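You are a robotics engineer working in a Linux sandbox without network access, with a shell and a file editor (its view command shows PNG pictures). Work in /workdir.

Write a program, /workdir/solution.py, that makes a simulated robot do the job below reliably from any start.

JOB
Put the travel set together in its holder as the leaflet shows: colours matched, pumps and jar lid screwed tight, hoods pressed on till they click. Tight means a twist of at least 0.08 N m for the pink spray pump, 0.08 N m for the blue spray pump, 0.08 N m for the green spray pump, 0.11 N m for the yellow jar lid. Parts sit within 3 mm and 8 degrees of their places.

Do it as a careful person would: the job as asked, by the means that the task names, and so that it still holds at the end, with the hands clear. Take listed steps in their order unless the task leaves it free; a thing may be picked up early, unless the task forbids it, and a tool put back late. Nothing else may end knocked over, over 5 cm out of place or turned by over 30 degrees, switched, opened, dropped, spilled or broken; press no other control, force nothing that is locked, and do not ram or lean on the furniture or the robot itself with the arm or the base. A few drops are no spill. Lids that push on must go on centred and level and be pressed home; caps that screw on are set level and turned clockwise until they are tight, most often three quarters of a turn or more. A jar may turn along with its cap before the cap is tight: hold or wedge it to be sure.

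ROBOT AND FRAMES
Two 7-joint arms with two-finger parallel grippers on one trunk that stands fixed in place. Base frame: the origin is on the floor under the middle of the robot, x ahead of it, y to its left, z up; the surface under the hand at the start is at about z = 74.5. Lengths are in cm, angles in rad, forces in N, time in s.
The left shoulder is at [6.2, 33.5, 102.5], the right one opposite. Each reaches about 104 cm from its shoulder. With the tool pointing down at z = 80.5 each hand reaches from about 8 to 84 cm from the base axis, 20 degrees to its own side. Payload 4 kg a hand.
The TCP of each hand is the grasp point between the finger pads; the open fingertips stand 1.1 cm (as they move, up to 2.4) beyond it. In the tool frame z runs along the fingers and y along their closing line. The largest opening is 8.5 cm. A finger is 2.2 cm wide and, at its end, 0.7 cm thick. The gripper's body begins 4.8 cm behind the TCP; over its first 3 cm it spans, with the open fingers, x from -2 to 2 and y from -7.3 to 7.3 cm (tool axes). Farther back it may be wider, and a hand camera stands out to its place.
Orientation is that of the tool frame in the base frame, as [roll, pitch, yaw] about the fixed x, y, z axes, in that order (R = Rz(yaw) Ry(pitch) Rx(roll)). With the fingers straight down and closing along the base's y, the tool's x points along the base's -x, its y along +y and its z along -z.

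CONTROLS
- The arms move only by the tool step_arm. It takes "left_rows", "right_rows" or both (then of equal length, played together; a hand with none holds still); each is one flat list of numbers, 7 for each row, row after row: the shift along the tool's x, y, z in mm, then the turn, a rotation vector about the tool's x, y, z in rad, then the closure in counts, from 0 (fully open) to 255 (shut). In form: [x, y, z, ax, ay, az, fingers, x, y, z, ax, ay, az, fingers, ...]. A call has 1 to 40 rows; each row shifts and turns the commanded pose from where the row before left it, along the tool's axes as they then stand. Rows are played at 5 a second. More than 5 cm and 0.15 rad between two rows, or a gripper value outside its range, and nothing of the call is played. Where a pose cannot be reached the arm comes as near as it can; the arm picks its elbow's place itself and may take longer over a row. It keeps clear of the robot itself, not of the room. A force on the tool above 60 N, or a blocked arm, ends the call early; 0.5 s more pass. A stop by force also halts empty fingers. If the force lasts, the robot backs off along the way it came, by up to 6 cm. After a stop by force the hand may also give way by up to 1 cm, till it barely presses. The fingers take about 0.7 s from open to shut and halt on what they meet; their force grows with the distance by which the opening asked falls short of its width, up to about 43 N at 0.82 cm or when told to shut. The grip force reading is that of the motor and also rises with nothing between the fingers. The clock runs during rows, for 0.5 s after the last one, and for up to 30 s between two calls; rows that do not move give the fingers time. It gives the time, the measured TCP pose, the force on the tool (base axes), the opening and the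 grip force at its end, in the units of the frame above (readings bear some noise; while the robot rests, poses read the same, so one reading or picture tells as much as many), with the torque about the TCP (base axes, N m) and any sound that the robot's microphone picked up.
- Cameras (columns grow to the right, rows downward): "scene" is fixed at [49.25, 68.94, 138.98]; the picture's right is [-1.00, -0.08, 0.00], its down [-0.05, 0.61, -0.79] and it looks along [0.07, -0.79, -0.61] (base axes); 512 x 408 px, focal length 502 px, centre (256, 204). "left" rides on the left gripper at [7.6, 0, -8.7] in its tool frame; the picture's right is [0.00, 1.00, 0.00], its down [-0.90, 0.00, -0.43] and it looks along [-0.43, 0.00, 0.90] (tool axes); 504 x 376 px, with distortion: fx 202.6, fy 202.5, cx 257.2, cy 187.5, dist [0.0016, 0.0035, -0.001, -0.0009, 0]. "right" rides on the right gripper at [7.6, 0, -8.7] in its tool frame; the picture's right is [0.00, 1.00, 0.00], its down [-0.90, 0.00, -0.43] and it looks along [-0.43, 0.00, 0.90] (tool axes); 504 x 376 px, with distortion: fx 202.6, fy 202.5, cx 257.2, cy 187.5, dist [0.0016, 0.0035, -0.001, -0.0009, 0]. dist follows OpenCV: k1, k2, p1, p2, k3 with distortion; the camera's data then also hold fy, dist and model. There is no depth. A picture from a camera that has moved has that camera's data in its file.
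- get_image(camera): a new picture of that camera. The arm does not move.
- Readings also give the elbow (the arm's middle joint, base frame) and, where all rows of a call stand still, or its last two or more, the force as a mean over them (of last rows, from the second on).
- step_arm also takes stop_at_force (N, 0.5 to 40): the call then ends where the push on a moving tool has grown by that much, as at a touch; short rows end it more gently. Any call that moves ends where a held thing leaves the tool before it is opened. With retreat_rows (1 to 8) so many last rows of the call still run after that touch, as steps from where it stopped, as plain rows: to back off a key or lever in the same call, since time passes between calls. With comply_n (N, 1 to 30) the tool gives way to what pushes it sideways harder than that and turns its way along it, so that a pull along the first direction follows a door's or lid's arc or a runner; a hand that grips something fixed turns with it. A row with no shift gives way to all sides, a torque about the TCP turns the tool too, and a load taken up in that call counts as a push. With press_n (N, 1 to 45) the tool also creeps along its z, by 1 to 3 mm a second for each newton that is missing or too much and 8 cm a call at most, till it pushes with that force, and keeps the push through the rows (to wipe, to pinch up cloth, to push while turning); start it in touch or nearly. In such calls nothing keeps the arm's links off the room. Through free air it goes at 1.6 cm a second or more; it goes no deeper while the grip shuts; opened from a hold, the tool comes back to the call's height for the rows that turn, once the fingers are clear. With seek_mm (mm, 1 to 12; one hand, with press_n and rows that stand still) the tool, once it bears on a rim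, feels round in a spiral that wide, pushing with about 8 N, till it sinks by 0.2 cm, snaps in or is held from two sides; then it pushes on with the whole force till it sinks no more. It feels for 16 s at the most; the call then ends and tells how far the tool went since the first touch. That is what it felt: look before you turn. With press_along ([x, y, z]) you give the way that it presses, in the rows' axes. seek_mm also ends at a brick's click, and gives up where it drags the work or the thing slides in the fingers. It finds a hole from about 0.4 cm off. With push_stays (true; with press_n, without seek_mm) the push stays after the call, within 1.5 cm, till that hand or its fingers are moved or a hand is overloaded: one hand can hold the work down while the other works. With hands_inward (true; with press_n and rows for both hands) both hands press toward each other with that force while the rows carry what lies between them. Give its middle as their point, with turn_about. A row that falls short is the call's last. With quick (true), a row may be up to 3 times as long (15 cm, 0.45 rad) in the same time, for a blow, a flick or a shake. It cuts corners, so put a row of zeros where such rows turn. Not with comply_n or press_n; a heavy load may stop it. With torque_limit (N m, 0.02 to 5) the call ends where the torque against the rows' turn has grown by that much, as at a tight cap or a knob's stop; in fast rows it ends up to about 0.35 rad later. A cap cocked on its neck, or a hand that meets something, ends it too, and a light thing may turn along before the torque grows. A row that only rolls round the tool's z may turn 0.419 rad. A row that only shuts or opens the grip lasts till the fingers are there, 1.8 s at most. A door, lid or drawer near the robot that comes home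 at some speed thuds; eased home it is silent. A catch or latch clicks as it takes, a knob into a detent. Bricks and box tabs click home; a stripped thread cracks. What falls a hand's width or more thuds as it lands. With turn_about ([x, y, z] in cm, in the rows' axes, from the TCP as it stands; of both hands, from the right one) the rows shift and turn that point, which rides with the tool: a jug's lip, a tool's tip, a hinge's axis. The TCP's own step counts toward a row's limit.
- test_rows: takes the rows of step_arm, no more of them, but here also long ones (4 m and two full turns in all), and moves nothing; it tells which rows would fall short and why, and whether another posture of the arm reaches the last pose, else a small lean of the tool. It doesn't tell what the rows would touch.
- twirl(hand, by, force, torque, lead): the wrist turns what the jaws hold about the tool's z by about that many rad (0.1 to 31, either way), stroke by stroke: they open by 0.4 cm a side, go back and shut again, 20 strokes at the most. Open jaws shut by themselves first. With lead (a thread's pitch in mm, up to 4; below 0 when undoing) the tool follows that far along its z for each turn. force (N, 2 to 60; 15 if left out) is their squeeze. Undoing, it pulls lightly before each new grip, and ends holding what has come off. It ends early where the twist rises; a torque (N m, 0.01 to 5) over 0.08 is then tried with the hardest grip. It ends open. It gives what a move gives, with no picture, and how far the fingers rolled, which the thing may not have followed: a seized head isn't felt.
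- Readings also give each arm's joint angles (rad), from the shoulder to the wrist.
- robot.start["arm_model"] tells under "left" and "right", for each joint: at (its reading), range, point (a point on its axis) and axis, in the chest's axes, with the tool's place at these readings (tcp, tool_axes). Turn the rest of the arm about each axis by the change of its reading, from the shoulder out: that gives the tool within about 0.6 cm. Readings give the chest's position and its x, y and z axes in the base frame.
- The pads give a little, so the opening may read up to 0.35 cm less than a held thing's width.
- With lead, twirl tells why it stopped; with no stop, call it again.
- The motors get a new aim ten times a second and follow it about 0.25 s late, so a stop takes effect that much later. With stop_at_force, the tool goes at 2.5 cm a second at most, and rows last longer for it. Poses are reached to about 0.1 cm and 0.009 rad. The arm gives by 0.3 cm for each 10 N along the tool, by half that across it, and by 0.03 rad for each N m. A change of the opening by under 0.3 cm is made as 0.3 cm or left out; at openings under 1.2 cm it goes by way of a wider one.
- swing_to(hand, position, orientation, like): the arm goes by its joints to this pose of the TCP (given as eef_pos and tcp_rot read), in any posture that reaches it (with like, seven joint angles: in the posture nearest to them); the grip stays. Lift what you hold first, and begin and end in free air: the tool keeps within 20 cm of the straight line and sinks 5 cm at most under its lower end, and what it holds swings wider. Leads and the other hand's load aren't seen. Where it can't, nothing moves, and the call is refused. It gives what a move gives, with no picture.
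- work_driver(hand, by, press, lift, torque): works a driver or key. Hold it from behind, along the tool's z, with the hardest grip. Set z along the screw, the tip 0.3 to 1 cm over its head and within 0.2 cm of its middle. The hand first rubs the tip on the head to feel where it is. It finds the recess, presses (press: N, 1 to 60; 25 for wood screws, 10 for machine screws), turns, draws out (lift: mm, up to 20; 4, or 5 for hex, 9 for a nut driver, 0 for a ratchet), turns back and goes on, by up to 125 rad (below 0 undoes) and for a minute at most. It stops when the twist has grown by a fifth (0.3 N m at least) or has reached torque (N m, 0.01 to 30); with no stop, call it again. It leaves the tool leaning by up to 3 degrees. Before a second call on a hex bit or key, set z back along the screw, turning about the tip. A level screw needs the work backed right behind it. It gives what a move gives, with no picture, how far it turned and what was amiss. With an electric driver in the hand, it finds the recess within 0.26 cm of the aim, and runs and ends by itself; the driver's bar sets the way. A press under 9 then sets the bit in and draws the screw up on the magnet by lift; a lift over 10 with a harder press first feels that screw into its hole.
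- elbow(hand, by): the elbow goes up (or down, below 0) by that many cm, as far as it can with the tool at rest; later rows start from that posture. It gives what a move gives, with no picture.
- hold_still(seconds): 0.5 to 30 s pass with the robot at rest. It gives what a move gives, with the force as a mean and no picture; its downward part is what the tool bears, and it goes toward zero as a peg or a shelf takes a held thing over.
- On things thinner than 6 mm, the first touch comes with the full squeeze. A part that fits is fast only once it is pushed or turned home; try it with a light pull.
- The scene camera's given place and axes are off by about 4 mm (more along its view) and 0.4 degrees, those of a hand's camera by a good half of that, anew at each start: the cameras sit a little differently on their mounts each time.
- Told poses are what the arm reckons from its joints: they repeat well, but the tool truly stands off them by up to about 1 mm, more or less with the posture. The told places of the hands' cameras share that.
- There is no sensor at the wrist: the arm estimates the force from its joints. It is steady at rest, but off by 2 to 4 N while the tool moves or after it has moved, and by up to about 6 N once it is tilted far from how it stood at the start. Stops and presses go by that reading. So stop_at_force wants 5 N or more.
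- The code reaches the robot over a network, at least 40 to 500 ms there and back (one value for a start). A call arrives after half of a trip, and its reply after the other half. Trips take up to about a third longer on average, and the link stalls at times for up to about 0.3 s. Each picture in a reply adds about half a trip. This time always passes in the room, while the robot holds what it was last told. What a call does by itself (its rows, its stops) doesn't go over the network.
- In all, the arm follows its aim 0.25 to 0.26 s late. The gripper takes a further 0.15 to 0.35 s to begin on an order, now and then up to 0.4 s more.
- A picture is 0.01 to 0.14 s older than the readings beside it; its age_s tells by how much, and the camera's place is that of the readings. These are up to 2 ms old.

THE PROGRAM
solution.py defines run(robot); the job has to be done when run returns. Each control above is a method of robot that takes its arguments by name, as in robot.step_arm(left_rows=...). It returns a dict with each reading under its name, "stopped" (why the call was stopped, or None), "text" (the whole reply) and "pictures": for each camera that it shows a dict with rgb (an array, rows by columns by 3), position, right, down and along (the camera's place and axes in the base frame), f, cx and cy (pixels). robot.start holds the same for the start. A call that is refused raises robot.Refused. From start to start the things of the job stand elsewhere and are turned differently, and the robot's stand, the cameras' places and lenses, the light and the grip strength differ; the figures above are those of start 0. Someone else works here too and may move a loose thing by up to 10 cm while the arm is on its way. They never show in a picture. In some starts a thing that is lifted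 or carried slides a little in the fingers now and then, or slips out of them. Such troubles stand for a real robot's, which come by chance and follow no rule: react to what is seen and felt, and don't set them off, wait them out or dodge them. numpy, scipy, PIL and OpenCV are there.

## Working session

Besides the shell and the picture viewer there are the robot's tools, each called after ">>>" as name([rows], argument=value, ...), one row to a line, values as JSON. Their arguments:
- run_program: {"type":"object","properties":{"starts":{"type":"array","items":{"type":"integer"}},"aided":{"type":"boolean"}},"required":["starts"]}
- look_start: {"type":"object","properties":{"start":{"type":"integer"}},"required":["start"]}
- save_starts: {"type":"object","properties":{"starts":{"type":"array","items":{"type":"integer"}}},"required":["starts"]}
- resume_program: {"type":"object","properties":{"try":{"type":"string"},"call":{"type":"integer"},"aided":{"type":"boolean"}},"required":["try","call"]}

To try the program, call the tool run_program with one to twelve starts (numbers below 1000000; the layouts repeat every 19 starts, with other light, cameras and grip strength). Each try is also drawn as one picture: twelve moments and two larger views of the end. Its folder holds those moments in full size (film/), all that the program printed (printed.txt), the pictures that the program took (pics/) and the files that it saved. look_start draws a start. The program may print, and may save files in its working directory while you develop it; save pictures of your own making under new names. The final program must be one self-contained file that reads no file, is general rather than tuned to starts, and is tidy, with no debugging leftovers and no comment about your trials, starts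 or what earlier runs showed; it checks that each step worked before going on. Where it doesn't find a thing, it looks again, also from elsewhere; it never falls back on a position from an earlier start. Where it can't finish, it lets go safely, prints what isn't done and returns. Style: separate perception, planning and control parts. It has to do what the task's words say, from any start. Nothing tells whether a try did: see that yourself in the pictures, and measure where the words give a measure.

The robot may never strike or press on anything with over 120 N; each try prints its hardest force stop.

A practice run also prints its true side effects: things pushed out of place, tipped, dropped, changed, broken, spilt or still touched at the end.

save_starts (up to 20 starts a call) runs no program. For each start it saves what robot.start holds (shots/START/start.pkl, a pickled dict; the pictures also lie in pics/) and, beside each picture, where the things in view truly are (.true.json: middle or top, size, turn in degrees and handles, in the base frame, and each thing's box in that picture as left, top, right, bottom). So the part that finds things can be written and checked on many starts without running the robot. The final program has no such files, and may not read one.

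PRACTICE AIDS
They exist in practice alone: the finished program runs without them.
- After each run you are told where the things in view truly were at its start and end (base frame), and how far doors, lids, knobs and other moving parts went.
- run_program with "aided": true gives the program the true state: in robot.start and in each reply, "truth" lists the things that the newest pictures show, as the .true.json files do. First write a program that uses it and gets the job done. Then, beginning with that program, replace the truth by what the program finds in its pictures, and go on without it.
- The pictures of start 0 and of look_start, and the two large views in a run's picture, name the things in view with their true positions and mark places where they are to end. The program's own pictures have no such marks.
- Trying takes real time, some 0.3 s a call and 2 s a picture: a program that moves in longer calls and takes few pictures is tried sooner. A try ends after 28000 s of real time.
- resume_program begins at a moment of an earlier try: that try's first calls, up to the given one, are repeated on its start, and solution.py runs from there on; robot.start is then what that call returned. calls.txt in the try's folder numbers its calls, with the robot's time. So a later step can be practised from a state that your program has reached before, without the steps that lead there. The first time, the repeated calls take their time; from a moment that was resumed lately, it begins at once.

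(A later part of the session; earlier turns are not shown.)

```bash
cd /workdir && cat src/c1_view.py src/c2_fit.py
```

```text
# ======================================================================== perception: pictures

OPPONENT = np.array([[1, -1, 0] / np.sqrt(2), [1, 1, -2] / np.sqrt(6)], np.float32)
HUES = [(WOOD, 50, 80, 0.15), (YELLOW, 71, 95, 0.33), (YELLOW, 67, 95, 0.46),
        (PINK, -25, 41, 0.14), (GREEN, 103, 192, 0.13), (TEAL, 195, 226, 0.2),
        (BLUE, 226, 260, 0.17)]
TINTS = np.zeros((TEAL + 1, 3))
TINTS[PINK:] = [heading(hue)[:2] @ OPPONENT for hue in np.radians([5, 240, 170, 78, 65, 212])]


def white_balanced(rgb):
    """The picture with the most common near-grey made neutral."""
    pixels = rgb[::4, ::4].reshape(-1, 3) + 1.0
    pixels = pixels[(pixels.mean(1) > 60) & (pixels.max(1) < 250)]
    tints, grey = np.log(pixels / pixels.mean(1, keepdims=True)), np.zeros(3)
    for radius in (0.2, 0.12, 0.08, 0.05):
        near = np.linalg.norm(tints - grey, axis=1) < radius
        if near.sum() > 100:
            grey = np.median(tints[near], axis=0)
    return np.clip(rgb / np.exp(grey), 0, 255).astype(np.uint8)


def classify(rgb):
    """The paint of each pixel, by hue and saturation."""
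    smooth = cv2.GaussianBlur(rgb.astype(np.float32), (0, 0), 0.7)
    light = smooth.mean(2)
    chroma = smooth @ OPPONENT.T / (light[..., None] + 3)
    hue = np.degrees(np.arctan2(chroma[..., 1], chroma[..., 0]))
    saturation = np.linalg.norm(chroma, axis=2)
    paints = np.where(light < 30, BLACK, WHITE).astype(np.uint8)
    for paint, first, last, least in HUES:
        paints[((hue - first) % 360 < last - first) & (saturation > least)
               & (saturation * light > 6)] = paint
    return paints


class Camera:
    """A hand's camera. The correction takes its told pose to its true one."""

    def __init__(self):
        self.correction = Pose()


class View:
    """An undistorted picture with its camera, and the hand that took it."""

    def __init__(self, picture, camera, tool, gap):
        self.camera, self.tool, self.gap = camera, tool, gap
        self.told = Pose(np.column_stack([picture[k] for k in ("right", "down", "along")]),
                         picture["position"])
        self.lens = np.array([[picture["f"], 0, picture["cx"]],
                              [0, picture.get("fy", picture["f"]), picture["cy"]], [0, 0, 1]])
        rgb = cv2.undistort(picture["rgb"], self.lens, np.array(picture.get("dist", [0.0] * 5)))
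        self.rgb = white_balanced(rgb)
        self.paints = classify(self.rgb)
        self.size = np.array(self.paints.shape[::-1])
        self.hide_hand()

    def hide_hand(self):
        coarse = self.size // 4
        _, paints = cast([(hand_shape(self.gap, fingers_only=True), self.tool)], self.pose.p,
                         self.rays(pixel_grid((0, 0), coarse) * 4 + 1.5))
        hidden = (paints != NOTHING).reshape(coarse[::-1]).astype(np.uint8) * 255
        hidden = cv2.resize(hidden, tuple(self.size), interpolation=cv2.INTER_LINEAR) > 64
        hidden[:2], hidden[-2:], hidden[:, :2], hidden[:, -2:] = True, True, True, True
        self.paints[cv2.dilate(hidden.astype(np.uint8), np.ones((5, 5))) > 0] = NOTHING

    @property
    def pose(self):
        return self.told @ self.camera.correction

    def project(self, points):
        seen = self.pose.local(points) @ self.lens.T
        return seen[..., :2] / np.maximum(seen[..., 2:], 1e-3)

    def rays(self, pixels):
        plane = (pixels - self.lens[:2, 2]) / np.diag(self.lens)[:2]
        return unit(np.concatenate([plane, np.ones_like(plane[..., :1])], -1)) @ self.pose.R.T

    def paints_at(self, pixels):
        column, row = np.moveaxis(np.clip(np.rint(pixels), 0, self.size - 1).astype(int), -1, 0)
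        return self.paints[row, column]

    def sees(self, points):
        return self.paints_at(self.project(points)) != NOTHING

    def scale_at(self, point):
        """Pixels per cm."""
        return self.lens[0, 0] / np.linalg.norm(point - self.pose.p)

    def blobs(self, paint, least=8):
        """The middle and the area of each patch of a paint."""
        _, _, stats, middles = cv2.connectedComponentsWithStats((self.paints == paint).view(np.uint8))
        keep = stats[1:, cv2.CC_STAT_AREA] >= least
        return middles[1:][keep], stats[1:, cv2.CC_STAT_AREA][keep]

    def standing_out(self, way, width):
        """By what factor (as a logarithm) pixels differ from what lies around a feature that wide."""
        blue = np.log(cv2.GaussianBlur(self.rgb[..., 2].astype(np.float32), (0, 0), 0.7) + 15)
        return cv2.morphologyEx(blue, way, np.ones((2 * int(width / 2) + 3,) * 2, np.uint8))

    def streaks(self, width):
        """How much each pixel looks like part of a thin white tube (0 to 1)."""
        bright, dark = (self.standing_out(way, width) for way in (cv2.MORPH_TOPHAT, cv2.MORPH_BLACKHAT))
        return np.clip((bright + 0.7 * dark - 0.04) / 0.2, 0, 1) * (self.paints == WHITE)

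    def hollows(self, width):
        """How much each pixel looks like part of a dark opening (-1 to 1)."""
        return np.clip((self.standing_out(cv2.MORPH_BLACKHAT, 1.2 * width) - 0.35) / 0.3, -1, 1)


def pixel_grid(corner, size):
    return np.stack(np.meshgrid(np.arange(size[0]), np.arange(size[1])), -1).reshape(-1, 2) + corner


def sample(image, pixels):
    """Bilinear lookup at a 2-D array of pixel positions."""
    return cv2.remap(image, pixels.astype(np.float32), None, cv2.INTER_LINEAR)


def cast(bodies, eye, rays):
    """Depth and paint of what each ray meets first among (shape, pose) pairs."""
    depths, paints = np.full(len(rays), np.inf), np.full(len(rays), NOTHING)
    for shape, pose in bodies:
        middle = pose.apply(shape.middle) - eye
        near = np.flatnonzero(middle @ middle - np.maximum(rays @ middle, 0) ** 2 < shape.radius ** 2)
        if len(near):
            depth, paint = shape.cast(pose.local(eye), rays[near] @ pose.R)
            nearer = depth < depths[near]
            depths[near[nearer]], paints[near[nearer]] = depth[nearer], paint[nearer]
    return depths, paints
# ======================================================================== perception: model fitting

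GRAZING = 0.25


class Model:
    """A shape with the sample points by which it is compared with pictures."""

    def __init__(self, shape, step=0.4):
        self.shape, self.step = shape, step
        self.edges = shape.edges(step * 0.75)
        self.patches = {paint: shape.surface(step, shape.paint == paint)
                        for paint in sorted(set(shape.paint)) if paint >= HOLE}
        self.colours = [paint for paint in self.patches if paint != HOLE]
        points, areas = map(np.vstack, zip(*(self.patches[paint] for paint in self.colours)))
        self.anchor = np.average(points, axis=0, weights=np.linalg.norm(areas, axis=1))
        slant = unit(np.array([0.5, 0.3, 1.0]))
        self.visible_area = sum(np.maximum(areas @ slant - GRAZING * np.linalg.norm(areas, axis=1), 0).sum()
                                for _, areas in self.patches.values())
        self.opening = 2 * shape.half[shape.paint == HOLE, 0].max(initial=0)
        self.tube = np.array([shape.centre[i] + Z * level for i in np.flatnonzero(shape.thin)
                              for level in spread(shape.half[i, 2], step / 2)]).reshape(-1, 3)
        self.hull = np.vstack([self.edges[0][::3], self.tube - 0.1 * Z])


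class Evidence:
    """Rates many poses at once by how much of a model's colour the views show, in square cm."""

    def __init__(self, model, views, others, near, reach, floor=-np.inf):
        self.model, self.floor, self.layers = model, floor, []
        for view in views:
            maps = self.maps(view, others, near, reach)
            self.layers.append((view.pose, view.lens @ view.pose.R.T, maps))

    def maps(self, view, others, near, reach):
        covered = np.zeros(view.paints.shape, np.uint8)
        middle, span = view.project(near), reach * view.scale_at(near) * 1.5
        low, high = (np.clip(middle + way * span, 0, view.size).astype(int) // 2 for way in (-1, 1))
        if others and np.all(high > low):
            rays = view.rays(pixel_grid(low, high - low) * 2 + 0.5)
            depths, paints = cast(others, view.pose.p, rays)
            ahead = ((depths < np.linalg.norm(near - view.pose.p) - 0.5)
                     & (view.pose.p[2] + np.minimum(depths, 999) * rays[:, 2] > near[2] - 0.3))
            taken = np.isin(paints, list(self.model.patches))
            patch = (ahead | taken).reshape((high - low)[::-1]).repeat(2, 0).repeat(2, 1)
            covered[2 * low[1]:2 * high[1], 2 * low[0]:2 * high[0]] = patch
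        known = (view.paints != NOTHING) & (cv2.dilate(covered, np.ones((3, 3))) == 0)
        maps = {}
        for paint in self.model.colours:
            alike = (view.paints == BLACK) | ({paint, WOOD} == {YELLOW, WOOD}) & (view.paints == WOOD)
            maps[paint] = np.where(view.paints == paint, 1.0, np.where(alike, -0.3, -1.0))
        if self.model.opening:
            maps[HOLE] = view.hollows(self.model.opening * view.scale_at(near))
        if len(self.model.tube):
            maps[WHITE] = view.streaks(0.5 * view.scale_at(near))
        return {paint: cv2.GaussianBlur((value * known).astype(np.float32), (0, 0), 0.7)
                for paint, value in maps.items()}

    def __call__(self, turns, places):
        total = np.zeros(len(places))
        for camera, lens, maps in self.layers:
            eyes = np.einsum("nj,njk->nk", camera.p - places, turns)
            ranges = np.linalg.norm(eyes - self.model.anchor, axis=1, keepdims=True)
            matrices, origins = (lens @ turns).transpose(0, 2, 1), (places - camera.p) @ lens.T

            def lookup(paint, points):
                seen = points @ matrices + origins[:, None]
                return sample(maps[paint], seen[..., :2] / np.maximum(seen[..., 2:], 1e-3))

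            for paint, (points, areas) in self.model.patches.items():
                facing = (eyes @ areas.T - (points * areas).sum(1)) / ranges
                facing = np.maximum(facing - GRAZING * np.linalg.norm(areas, axis=1), 0)
                total += (facing * lookup(paint, points)).sum(1)
            if len(self.model.tube):
                total += 2.0 * lookup(WHITE, self.model.tube).mean(1)
        sunk = self.floor - 0.2 - (turns[:, 2] @ self.model.hull.T).min(1) - places[:, 2]
        return total / max(len(self.layers), 1) - 2 * np.maximum(sunk, 0)


def climb(evidence, turns, near, stride, swing, random):
    """Improves all the given orientations by random steps. Returns the best poses, best first."""
    anchor = evidence.model.anchor
    middles = near + random.normal(size=(len(turns), 3)) * stride * 0.5

    def rate(turns, middles):
        return evidence(turns, middles - turns @ anchor)

    scores = rate(turns, middles)
    for shrink in np.geomspace(1, 0.07, 48):
        size = shrink * random.uniform(0.2, 1, (len(turns), 1))
        twist = random.normal(size=middles.shape) * swing * size * random.integers(0, 2, size.shape)
        new_turns = Rotation.from_rotvec(twist).as_matrix() @ turns
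        new_middles = middles + random.normal(size=middles.shape) * stride * size
        new_scores = rate(new_turns, new_middles)
        better = new_scores > scores
        turns = np.where(better[:, None, None], new_turns, turns)
        middles = np.where(better[:, None], new_middles, middles)
        scores = np.maximum(scores, new_scores)
        order = np.argsort(-scores)[:max(40, round(len(scores) * 0.97))]
        turns, middles, scores = turns[order], middles[order], scores[order]
    return [Pose(turn, middle - turn @ anchor) for turn, middle in zip(turns, middles)]


class Outline:
    """The edges of a model that one view shows, each matched with an edge in the picture."""

    def __init__(self, model, pose, view, others, reach):
        self.view = view
        self.predict(model, pose, others)
        self.offsets, self.strengths = np.zeros((2, len(self.points)))
        if len(self.points):
            self.match(reach)

    def predict(self, model, pose, others):
        view, bodies = self.view, [(model.shape, pose)] + others
        eye = view.pose.p
        upright = np.vstack([model.shape.flanks(pose.local(eye), model.step * 0.75), model.tube])
        points, tangents, faces = map(np.vstack, zip(model.edges, (upright, 0 * upright + Z, 0 * upright)))
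        tube = np.arange(len(points)) >= len(points) - len(model.tube)
        open_to_view = np.abs((unit(pose.local(eye) - points) * faces).sum(1)) >= GRAZING * faces.sum(1)
        points, tangents = pose.apply(points), tangents @ pose.R.T
        pixels, rays = view.project(points), unit(points - eye)
        normals = unit(view.project(points + 0.02 * tangents) - pixels)[:, ::-1] * (1, -1)
        keep = open_to_view & (np.abs((rays * tangents).sum(1)) < 0.93)
        for side in (-2, 2):
            keep &= view.paints_at(pixels + side * normals) != NOTHING
        ranges = np.linalg.norm(points - eye, axis=1) - np.where(tube, 0.6, 0.08)
        keep[keep] = cast(bodies, eye, rays[keep])[0] > ranges[keep]
        points, pixels, normals, tube = points[keep], pixels[keep], normals[keep], tube[keep]
        before, after = (cast(bodies, eye, view.rays(pixels + side * normals))[1] for side in (-1.2, 1.2))
        own = np.isin(np.arange(TEAL + 1), list(model.patches))
        flip = own[after] & (~own[before] | (after == HOLE))
        inner, outer = np.where(flip, after, before), np.where(flip, before, after)
        self.points, self.pixels, self.tube = points, pixels, tube
        self.normals = np.where(flip[:, None], -normals, normals)
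        self.paints = np.where(own[inner] & (inner != outer) & ~tube, inner, WHITE)
        self.coloured = self.paints >= PINK

    def match(self, reach):
        steps = np.arange(-reach - 2, reach + 2.1, 0.5)
        lines = self.pixels[:, None] + steps[:, None] * self.normals[:, None]
        along = self.normals[:, None, ::-1] * (1, -1)
        profiles = np.mean([sample(self.view.rgb, lines + k * along) for k in (-1, 0, 1)], axis=0)
        light = profiles.mean((1, 2))[:, None] + 10
        slope = (profiles[:, 6:-2] - profiles[:, 2:-6]) / light[..., None]
        met, paints = self.view.paints_at(lines), self.paints[:, None]
        inside = (met == paints) | (paints == YELLOW) & (met == WOOD)
        leaves = (inside[:, :-8] | inside[:, 2:-6] | inside[:, 4:-4]) & (met[:, 8:] != paints)
        colour = np.maximum(-(slope * TINTS[paints]).sum(2), 0)
        plain = np.where(paints == HOLE, np.maximum(slope.mean(2), 0), np.abs(slope.mean(2)))
        response = np.where(self.coloured[:, None], colour, plain)
        if self.tube.any():
            response[self.tube] = self.ridges(lines[self.tube, 4:-4], self.normals[self.tube])
        steps = steps[4:-4]
        peak = np.zeros(response.shape, bool)
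        peak[:, 1:-1] = (response[:, 1:-1] >= response[:, :-2]) & (response[:, 1:-1] > response[:, 2:])
        merit = np.minimum(response, 0.3) * peak * (leaves | ~self.coloured[:, None])
        best = np.clip(np.argmax(merit * np.exp(-(steps / reach) ** 2), axis=1), 1, len(steps) - 2)
        rows = np.arange(len(best))
        left, middle, right = (response[rows, best + k] for k in (-1, 0, 1))
        fraction = np.clip((right - left) / np.maximum(4 * middle - 2 * left - 2 * right, 1e-6), -0.5, 0.5)
        self.offsets = steps[best] + 0.5 * fraction
        self.strengths = np.clip((merit[rows, best] - 0.02) / np.where(self.coloured, 0.05, 0.12), 0, 1)

    def ridges(self, lines, normals):
        """How much the picture along each line is brighter or darker than on both sides of it."""
        width = 1.2 + 0.22 * self.view.scale_at(self.points[self.tube].mean(0))
        along = normals[:, None, ::-1] * (1, -1)
        left, middle, right = (
            np.log(np.mean([sample(self.view.rgb, lines + side * width * normals[:, None] + k * along)
                            for k in (-2, -1, 0, 1, 2)], axis=0)[..., 1:].mean(2) + 15) for side in (-1, 0, 1))
        contrast = middle - (left + right) / 2
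        return np.maximum(np.maximum(contrast, -0.6 * contrast) - 0.3 * np.abs(left - right), 0)

    def support(self, tolerance=1.2):
        """How well each edge point is borne out by the picture (0 to 1)."""
        return self.strengths / (1 + (self.offsets / tolerance) ** 4)

    def equations(self, pivot, tolerance):
        """Weighted offsets and their derivatives by the thing's and by the camera's motion."""
        camera = self.view.pose
        seen = camera.local(self.points)
        across = self.normals * np.diag(self.view.lens)[:2] / seen[:, 2:]
        slope = np.column_stack([across, -(across * seen[:, :2]).sum(1) / seen[:, 2]])
        in_room = slope @ camera.R.T
        weights = np.sqrt(self.support(tolerance) * np.where((self.paints == WHITE) & ~self.tube, 0.3, 1.0))[:, None]
        return (weights[:, 0] * self.offsets,
                weights * np.hstack([np.cross(self.points - pivot, in_room), in_room]),
                -weights * np.hstack([np.cross(seen, slope), slope]))


FREE = np.array([0.5, 0.5, 0.5, 1.0, 1.0, 1.0])
FLAT = np.array([1e-4, 1e-4, 0.5, 1.0, 1.0, 1e-3])
MOUNT = np.array([0.005, 0.005, 0.005, 0.2, 0.2, 0.3])
PIXEL_DOUBT = 1.5


def refine(model, pose, views, others, doubt=FREE, frame=np.eye(3), calibrate=(),
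           reaches=(5, 4, 3, 2.5, 2.5, 2)):
    """Moves a pose till the model's edges lie on those in the views.

    doubt is how far the pose may be off (three turns, three shifts, along the axes of frame).
    The cameras named in calibrate are corrected along with it.
    """
    start, axes = pose, np.kron(np.eye(2), frame.T)
    prior = np.diag(1 / np.concatenate([doubt] + [MOUNT] * len(calibrate)))
    prior[:6, :6] = prior[:6, :6] @ axes
    for reach in reaches:
        pivot = pose.apply(model.anchor)
        drift = [rotvec(pose.R @ start.R.T), pivot - start.apply(model.anchor)]
        drift += [part for c in calibrate for part in (rotvec(c.correction.R), c.correction.p)]
        matrix, target = [prior * PIXEL_DOUBT], [-prior @ np.concatenate(drift) * PIXEL_DOUBT]
        for view in views:
            offsets, by_thing, by_camera = Outline(model, pose, view, others, reach).equations(pivot, reach / 2)
            matrix.append(np.hstack([by_thing] + [by_camera * (c is view.camera) for c in calibrate]))
            target.append(offsets)
        step = np.linalg.lstsq(np.vstack(matrix), np.concatenate(target), rcond=None)[0].reshape(-1, 2, 3)
        turn = rot(step[0, 0])
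        pose = Pose(turn @ pose.R, pivot + step[0, 1] + turn @ (pose.p - pivot))
        for camera, (twist, shift) in zip(calibrate, step[1:]):
            camera.correction = camera.correction @ Pose(rot(twist), shift)
    return pose


def edge_support(model, pose, views, others):
    """The shares of coloured and of plain edge points that the views bear out, and the former's count."""
    outlines = [Outline(model, pose, view, others, 2.5) for view in views]
    support = np.concatenate([outline.support() for outline in outlines])
    coloured = np.concatenate([outline.coloured for outline in outlines])
    return (support[coloured].sum() / (coloured.sum() + 5),
            support[~coloured].sum() / ((~coloured).sum() + 5), int(coloured.sum()))


def facing_points(points, normals, view, others):
    """Which surface points a view shows, and not too slantwise."""
    rays = points - view.pose.p
    seen = ((-unit(rays) * normals).sum(1) > 0.3) & view.sees(points)
    return seen & (cast(others, view.pose.p, unit(rays))[0] > np.linalg.norm(rays, axis=1) - 0.1)


def presence(model, pose, views, others):
    """How many pixels of its colours a thing should fill in the views, and the share that it does."""
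    expected = matched = 0.0
    for view, paint in itertools.product(views, model.colours):
        points, areas = pose.apply(model.patches[paint][0]), model.patches[paint][1] @ pose.R.T
        seen = facing_points(points, unit(areas), view, others + [(model.shape, pose)])
        pixels = (unit(view.pose.p - points) * areas).sum(1) * seen * view.scale_at(pose.p) ** 2
        met = view.paints_at(view.project(points))
        expected += pixels[met != BLACK].sum()
        matched += pixels[(met == paint) | (paint == YELLOW) & (met == WOOD) & (model.opening > 0)].sum()
    return expected, matched / max(expected, 1.0)


def end_brightness(model, pose, views, others, top):
    """How bright one end of a cap looks beside the rest of it; None if no view shows that end."""
    points, areas = model.patches[model.colours[0]]
    on_end = (areas[:, 2] * (1 if top else -1) > 0) & (np.hypot(*points[:, :2].T) < 0.85 * model.shape.high[0])
    points, normals, ratios = pose.apply(points), unit(areas) @ pose.R.T, []
    for view in views:
        seen = facing_points(points, normals, view, others)
        if (seen & on_end).sum() > 0.4 * on_end.sum():
            light = sample(view.rgb, view.project(points)[None])[0].mean(1)
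            ratios.append(np.percentile(light[seen & on_end], 15) / np.percentile(light[seen], 75))
    return float(np.mean(ratios)) if ratios else None
```

```bash
cd /workdir && cat src/c3_scene.py src/d1_kin.py
```

```text
# ======================================================================== perception: the scene

TABLE_HEIGHT = 74.5
GRID_STEP = 0.5
GRID = np.stack(np.meshgrid(np.arange(12, 85, GRID_STEP), np.arange(-75, 75, GRID_STEP), indexing="ij"), -1)
LEAFLET_LEAN, LEAFLET_WIDTH, LEAFLET_LENGTH = np.radians(36), 42.0, 33.0
TOWEL_HEIGHT = 6.5

LEVEL_TURNS = np.array([rot(Z * a) for a in spread(np.pi, 0.07)])
RESTING_TURNS = np.array([rot(Z * a) @ rot(Y * tip) for a in spread(np.pi, 0.2)
                          for tip in (0, 0, 1.2, np.pi / 2, np.pi / 2, 1.95, np.pi)])


@dataclass(eq=False)
class Thing:
    """Something on the table. Its pose is None while it is not known where it is."""

    name: str
    kind: str
    paint: int
    model: Model
    pose: Pose = None
    rating: float = 0.0
    last_seen: np.ndarray = None
    seat: "Thing" = None
    in_seat: Pose = None
    fastened: bool = False

    @property
    def is_part(self):
        return self.kind not in ("holder", "board")

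    @property
    def is_square(self):
        return self.kind in ("bottle", "jar")

    @property
    def centre(self):
        return self.pose.apply(self.model.anchor)

    def flipped(self, pose):
        """The pose with the two ends of the coloured portion exchanged."""
        turn = rot(X * np.pi)
        return pose @ Pose(turn, self.model.anchor - turn @ self.model.anchor)


def make_things():
    things = [Thing("holder", "holder", BLUE, Model(holder_shape())),
              Thing("pump rack", "board", WOOD, Model(rack_shape(), 1.0)),
              Thing("bottle board", "board", WOOD, Model(board_shape(), 1.0))]
    things[0].model.anchor = np.array([POCKETS[BLUE], -2.8, HOLDER_TOP])
    kinds = [("bottle", bottle_shape, (PINK, BLUE, GREEN)), ("jar", jar_shape, (YELLOW,)),
             ("pump", pump_shape, (PINK, BLUE, GREEN)), ("hood", hood_shape, (PINK, BLUE, GREEN)),
             ("lid", lid_shape, (YELLOW,))]
    return things + [Thing(f"{COLOUR_NAMES[paint]} {kind}", kind, paint, Model(shape(paint)))
                     for kind, shape, paints in kinds for paint in paints]


def plan_votes(views, maps, height):
    """The mean of per-view maps over a level plane, where the views see it."""
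    points = np.dstack([GRID, np.full(GRID.shape[:2], height)])
    total, count = 0.0, 0.7
    for view, values in zip(views, maps):
        pixels = view.project(points)
        total = total + sample(values.astype(np.float32), pixels)
        count = count + (view.paints_at(pixels) != NOTHING)
    return total / count


def feature_points(views):
    """Points in space whose looks match between two views."""
    sift, matcher, points = cv2.SIFT_create(800), cv2.BFMatcher(), [np.empty((0, 3))]
    found = [(view,) + sift.detectAndCompute(view.rgb, (view.paints != NOTHING).view(np.uint8))
             for view in views]
    for (a, a_keys, a_looks), (b, b_keys, b_looks) in itertools.combinations(found, 2):
        if min(len(a_keys), len(b_keys)) < 2:
            continue
        pairs = [(a_keys[m.queryIdx].pt, b_keys[m.trainIdx].pt)
                 for m, second in matcher.knnMatch(a_looks, b_looks, k=2) if m.distance < 0.9 * second.distance]
        pairs = np.reshape(pairs, (-1, 2, 2))
        first, second, base = a.rays(pairs[:, 0]), b.rays(pairs[:, 1]), b.pose.p - a.pose.p
        across = np.cross(first, second)
        ranges = (np.cross(base, second) * across).sum(1) / np.maximum((across ** 2).sum(1), 1e-9)
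        good = (np.abs(unit(across) @ base) < 0.4) & (np.linalg.norm(across, axis=1) > 0.15) & (ranges > 8)
        points.append((a.pose.p + ranges[:, None] * first)[good])
    return np.vstack(points)


def find_leaflet(views, table):
    """The leaning card behind the things, as a (shape, pose) pair, or None."""
    points = feature_points(views)
    points = points[(points[:, 2] > table + 3) & (points[:, 2] < table + 28) & (points[:, 0] > 50)]
    best, chosen = 0.0, np.zeros(len(points), bool)
    for yaw in spread(1.1, 0.01) if len(points) else ():
        feet = points @ heading(yaw) - (points[:, 2] - table) * np.tan(LEAFLET_LEAN)
        close = np.abs(feet[:, None] - feet) < 0.5
        if close.sum(1).max() > chosen.sum():
            best, chosen = yaw, close[close.sum(1).argmax()]
    if chosen.sum() < 12:
        return None
    turn = rot(Z * best) @ rot(Y * LEAFLET_LEAN)
    depth, side, _ = ((points[chosen] - table * Z) @ turn).T
    first, last = np.percentile(side, (2, 98))
    width = max(last - first, 2 * LEAFLET_WIDTH - (last - first))
    card = Shape([box((0, 3), about((first + last) / 2, width), (-2, LEAFLET_LENGTH), WHITE)])
    return card, Pose(turn, table * Z + heading(best) * np.median(depth) / np.cos(LEAFLET_LEAN))


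def find_towel(views, table):
    """Columns that fill the space in which all views see the towel's colour, or None."""
    maps, heights, filled = [view.paints == TEAL for view in views], 0, True
    for level in np.arange(0.5, TOWEL_HEIGHT):
        filled = filled & (plan_votes(views, maps, table + level) > 0.5)
        heights = heights + filled
    heights = cv2.resize(heights.astype(np.float32), None, fx=0.2, fy=0.2, interpolation=cv2.INTER_AREA)
    columns = [drum(1.5, (0, heights[i, j]), TEAL, *(GRID[0, 0] + GRID_STEP * (5 * np.array([i, j]) + 2)))
               for i, j in np.argwhere(heights > 1)]
    return (Shape(columns), Pose(p=table * Z)) if columns else None


class Scene:
    """What is known of the things on the table, kept up to date from the hands' views."""

    FOUND = 0.85

    def __init__(self):
        self.things = make_things()
        self.holder = self.things[0]
        self.table = TABLE_HEIGHT
        self.leaflet = self.towel = None
        self.random = np.random.default_rng(0)

    def part(self, kind, paint):
        return next(thing for thing in self.things if (thing.kind, thing.paint) == (kind, paint))

    def bodies(self, *without):
        known = [(t.model.shape, t.pose) for t in self.things if t.pose is not None and t not in without]
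        return known + ([self.leaflet] if self.leaflet else [])

    def ground_at(self, point):
        """The height of the table or of the board at this place."""
        for thing in self.things:
            if thing.kind == "board" and thing.pose is not None:
                if np.all(np.abs(thing.pose.local(point)[:2]) < thing.model.shape.high[:2]):
                    return self.table + BOARD_TOP
        return self.table

    def put(self, thing, pose):
        """Records a thing's pose (None: unknown). What is seated on it goes along."""
        thing.pose = pose
        if pose is not None:
            thing.last_seen = thing.centre
        for rider in self.things:
            if rider.seat is thing:
                self.put(rider, pose and pose @ rider.in_seat)

    def seat(self, thing, seat, pose):
        """Records that a thing sits on another at this pose, or with None for a seat that it is loose."""
        thing.seat, thing.in_seat = seat, seat and seat.pose.inverse() @ pose
        self.put(thing, pose)

    def views_of(self, point, views, most=6):
        showing = [view for view in views if view.sees(point)]
        return sorted(showing, key=lambda view: -view.scale_at(point))[:most]

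    def rate(self, thing, pose, views):
        """How well the views bear out a pose: about 1.5 for a right one, under 1 for a wrong one."""
        coloured, plain, _ = edge_support(thing.model, pose, views, self.bodies(thing))
        return coloured + plain

    def seeds(self, thing, views):
        """Places where the views show the thing's colour and nothing known accounts for it."""
        cues, peaks = [(thing.paint, (1.3, 2.2, 3.2, 5.5, 6.3), 0.4)], []
        if thing.kind == "jar":
            cues.append((HOLE, (4.3, 5.1), 0.8))
        elif not thing.is_part:
            cues = [(WOOD, (BOARD_TOP,), 5.0) if thing.kind == "board" else (BLUE, (HOLDER_TOP,), 0.4)]
        for paint, heights, blur in cues:
            maps = [self.unexplained(view, paint, thing) for view in views]
            votes = np.array([cv2.GaussianBlur(plan_votes(views, maps, self.table + height), (0, 0), blur / GRID_STEP)
                              for height in heights])
            best = votes.max(0)
            tops = np.argwhere((best >= cv2.dilate(best, np.ones((9, 9)))) & (best > 0.1))
            for i, j in sorted(tops, key=lambda top: -best[tuple(top)])[:5]:
                height = heights[votes[:, i, j].argmax()] - 1.8 * (paint == HOLE)
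                peaks.append(np.append(GRID[i, j], self.table + height))
        return peaks

    def unexplained(self, view, paint, thing):
        if paint == HOLE:
            marked = (view.hollows(thing.model.opening * view.scale_at(view.pose.p * (1, 1, 0) + self.table * Z)) > 0)
            marked &= view.paints != NOTHING
        else:
            marked = view.paints == paint
        pixels = np.argwhere(marked)[:, ::-1]
        bodies = [body for body in self.bodies(thing) if paint in body[0].paint and body is not self.leaflet]
        for shift in ((0, 0), (2, 0), (-2, 0), (0, 2), (0, -2)) if bodies else ():
            taken = cast(bodies, view.pose.p, view.rays(pixels + shift))[1] == paint
            marked[pixels[taken, 1], pixels[taken, 0]] = False
            pixels = pixels[~taken]
        if self.leaflet:
            depths = cast([self.leaflet], view.pose.p, view.rays(pixels))[0]
            on_card = view.pose.p[2] + np.minimum(depths, 999) * view.rays(pixels)[:, 2] > self.table + 2
            marked[pixels[on_card, 1], pixels[on_card, 0]] = False
        return marked

    def search(self, thing, views, near):
        """The best (rating, pose) of a thing near a place."""
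        model, others, views = thing.model, self.bodies(thing), self.views_of(near, views)
        if not views:
            return 0.0, None
        evidence = Evidence(model, views, others, near, model.shape.radius + 3, self.table)
        if thing.is_part:
            poses = climb(evidence, RESTING_TURNS, near, 1.2, 0.35, self.random)
        else:
            near = np.append(near[:2], self.table + model.anchor[2])
            poses = climb(evidence, LEVEL_TURNS, near, (X + Y) * model.step * 3, Z * 0.1, self.random)
        distinct = []
        for pose in poses:
            column = 2 if thing.is_part else 0
            if len(distinct) < 3 and all(p.R[:, column] @ pose.R[:, column] < 0.94 for p in distinct):
                distinct.append(pose)
        if thing.is_square:
            distinct.append(thing.flipped(distinct[0]))
        results = [self.polish(thing, pose, views) for pose in distinct]
        areas = evidence(np.array([pose.R for _, pose in results]), np.array([pose.p for _, pose in results]))
        shares = np.clip(areas / model.visible_area, -1, 1.2)
        return max(((rating + 0.5 * (share - 0.8), pose) for (rating, pose), share in zip(results, shares)),
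                   key=lambda result: result[0])

    def polish(self, thing, pose, views):
        """Refines a pose; a thing that seems to rest squarely on its ground is taken to do so."""
        model, others = thing.model, self.bodies(thing)
        pose = refine(model, pose, views, others, FREE if thing.is_part else FLAT)
        rating, settled = self.rate(thing, pose, views), self.settled(thing, pose)
        if settled is not None:
            settled = refine(model, settled, views, others, FLAT, reaches=(3, 2.5, 2))
            settled_rating = self.rate(thing, settled, views)
            if settled_rating > rating - 0.12:
                return max(rating, settled_rating), settled
        return rating, pose

    def settled(self, thing, pose):
        """The nearest pose that lies or stands squarely on the ground, if one is near."""
        if not thing.is_part:
            return None
        anchor, shape = thing.model.anchor, thing.model.shape
        up = pose.R[2]
        if thing.is_square or abs(up[2]) > 0.7:
            level = np.sign(up) * (np.abs(up) == np.abs(up).max())
        else:
            level = unit(up * (1, 1, 0))
        turn, centre = pose.R @ turn_onto(level, up), pose.apply(anchor)
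        below = {1: anchor[2] - shape.low[2], -1: shape.high[2] - anchor[2], 0: shape.high[0]}[round(level[2])]
        height = self.ground_at(centre) + below
        if angle_between(level, up) > 0.25 or abs(centre[2] - height) > 0.35:
            return None
        return Pose(turn, np.append(centre[:2], height) - turn @ anchor)

    def find(self, things, views):
        """Looks for lost things in the views. Of rivals for one spot the best rated gets it."""
        for paint in dict.fromkeys(thing.paint for thing in things):
            lost = [thing for thing in things if thing.paint == paint and thing.pose is None and not thing.seat]
            options = [(*self.search(thing, views, seed), thing, seed)
                       for thing in lost for seed in self.seeds(thing, views)]
            while options:
                rating, pose, thing, _ = max(options, key=lambda option: option[0])
                if rating < self.FOUND - 0.25 * (thing.kind == "board"):
                    break
                self.put(thing, pose)
                thing.rating = rating
                reach = thing.model.shape.radius + 3
                options = [(*self.search(other, views, seed), other, seed)
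                           if np.linalg.norm(seed - thing.centre) < reach else (score, found, other, seed)
                           for score, found, other, seed in options if other is not thing]

    def take_stock(self, views):
        """Finds everything from views of the whole table."""
        self.leaflet, self.towel = find_leaflet(views, self.table), find_towel(views, self.table)
        self.find([thing for thing in self.things if not thing.is_part], views)
        self.find([thing for thing in self.things if thing.is_part], views)

    def review(self, views):
        """Checks the loose things that close views show, and looks in them for the lost ones."""
        for thing in self.things:
            if thing.pose is None or thing.seat or thing.kind == "board":
                continue
            close = [view for view in self.views_of(thing.centre, views) if view.scale_at(thing.centre) > 5.5]
            expected, share = presence(thing.model, thing.pose, close, self.bodies(thing))
            if len(close) > 1 and expected > 150:
                rating, pose = self.polish(thing, thing.pose, close) if share > 0.4 else (0.0, None)
                self.put(thing, pose if rating > self.FOUND else None)
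        self.find(self.things, views)

    def pinpoint(self, thing, views):
        """Fits a loose part afresh in views taken around it. Tells whether it is there."""
        near = thing.centre
        rating, pose = max(self.polish(thing, thing.pose, views), self.search(thing, views, near),
                           key=lambda result: result[0])
        self.put(thing, None)
        for rival in self.things:
            if rival.paint == thing.paint and rival.is_part and not rival.seat and rival is not thing:
                rival_rating, rival_pose = self.search(rival, views, near)
                if rival_rating > max(rating + 0.1, self.FOUND) and (
                        pose is None or np.linalg.norm(rival_pose.apply(rival.model.anchor) - near) < 1.2):
                    self.put(rival, rival_pose)
                    return False
        if rating > self.FOUND:
            self.put(thing, self.open_end_down(thing, pose, views) if thing.kind in ("hood", "lid") else pose)
            thing.rating = rating
        return thing.pose is not None

    def open_end_down(self, thing, pose, views):
        """Of a cap's two poses with the same outline, the one whose open end is the dark one."""
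        pose = pose if pose.axis[2] > 0 else thing.flipped(pose)
        bottom, top = (end_brightness(thing.model, pose, views, self.bodies(thing), end) for end in (False, True))
        thing.ends = (bottom, top)
        limit = 0.62 if pose.axis[2] > 0.7 else 0.45
        return thing.flipped(pose) if (limit if top is None else top) < (bottom or limit) else pose

    def calibrate(self, views):
        """Corrects the cameras' told poses so that their views of the holder agree."""
        cameras = list(dict.fromkeys(view.camera for view in views))
        self.holder.pose = refine(self.holder.model, self.holder.pose, views, self.bodies(self.holder), FLAT,
                                  calibrate=cameras, reaches=(6, 5, 4, 3, 3, 2.5, 2, 2))
class Kinematics:
    """The arm as a ball shoulder, a hinged elbow and a ball wrist."""

    SWIVELS = np.radians(np.arange(-70, 71, 5))

    def __init__(self, model, chest):
        points, axes = chest.apply(model["point"]), np.array(model["axis"]) @ chest.R.T
        self.limits = np.array(model["range"])
        self.shoulder = points[1]
        self.outward = np.sign(self.shoulder[1])
        self.upper = np.linalg.norm(points[3] - points[1])
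        self.fore = np.linalg.norm(points[5] - points[3])
        self.hand = np.linalg.norm(chest.apply(model["tcp"]) - points[5])
        self.signs, R = np.ones(7), np.eye(3)
        for i, reading in enumerate(model["at"]):
            own = Y if i % 2 else Z
            self.signs[i] = np.sign(axes[i] @ (R @ own))
            R = R @ rot(own * self.signs[i] * reading)
        self.mount = R.T @ chest.R @ np.array(model["tool_axes"]).T

    def forward(self, joints):
        R, p = np.eye(3), self.shoulder.copy()
        for i, length in enumerate((0, self.upper, 0, self.fore, 0, self.hand, 0)):
            R = R @ rot((Y if i % 2 else Z) * self.signs[i] * joints[i])
            p += length * R[:, 2]
        return Pose(R @ self.mount, p)

    def solve(self, pose, near=None):
        """Joint angles for a tool pose and a cost for their comfort, or None if out of reach."""
        wrist = pose.p - self.hand * pose.axis
        span = np.linalg.norm(wrist - self.shoulder)
        if not 27.0 < span < self.upper + self.fore - 1.0:
            return None
        line = (wrist - self.shoulder) / span
        up = unit(Z - line * line[2])
        out = np.cross(up, line) * self.outward
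        along = (self.upper ** 2 - self.fore ** 2 + span ** 2) / (2 * span)
        radial = np.outer(np.cos(self.SWIVELS), up) + np.outer(np.sin(self.SWIVELS), out)
        upper = unit(along * line + np.sqrt(self.upper ** 2 - along ** 2) * radial)
        fore = unit(span * line - self.upper * upper)
        hand = np.broadcast_to(pose.axis, fore.shape)
        hinges = [unit(np.cross(a, b)) for a, b in ((Z, upper), (upper, fore), (fore, hand))]
        flange_y = (pose.R @ self.mount.T)[:, 1]

        def twist(a, b, about):
            return np.arctan2((np.cross(a, b) * about).sum(-1), (a * b).sum(-1))

        def bend(a, b):
            return np.arccos(np.clip((a * b).sum(-1), -1, 1))

        joints = self.signs * np.column_stack([
            twist(Y, hinges[0], Z), bend(Z, upper), twist(hinges[0], hinges[1], upper),
            bend(upper, fore), twist(hinges[1], hinges[2], fore), bend(fore, hand),
            twist(hinges[2], flange_y, hand)])
        behind = np.abs(joints[:, 0]) > np.pi / 2
        joints[behind, 1] *= -1
        for i in (0, 2):
            joints[behind, i] -= np.pi * np.sign(joints[behind, i])
        margin = np.minimum(joints - self.limits[:, 0], self.limits[:, 1] - joints)[:, 3:]
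        cost = 2 * (self.SWIVELS - 0.15) ** 2 + (10 * np.maximum(0.4 - margin, 0) ** 2).sum(1)
        cost += 0.1 * max(span - (self.upper + self.fore - 4), 0) ** 2
        valid = (margin.min(1) > 0.08) & (joints[:, 5] > 0.2)
        if near is not None:
            valid &= np.abs(joints - near)[:, 3:].max(1) < 1.5
        if not valid.any():
            return None
        best = np.argmin(np.where(valid, cost, np.inf))
        return joints[best], float(cost[best])
```

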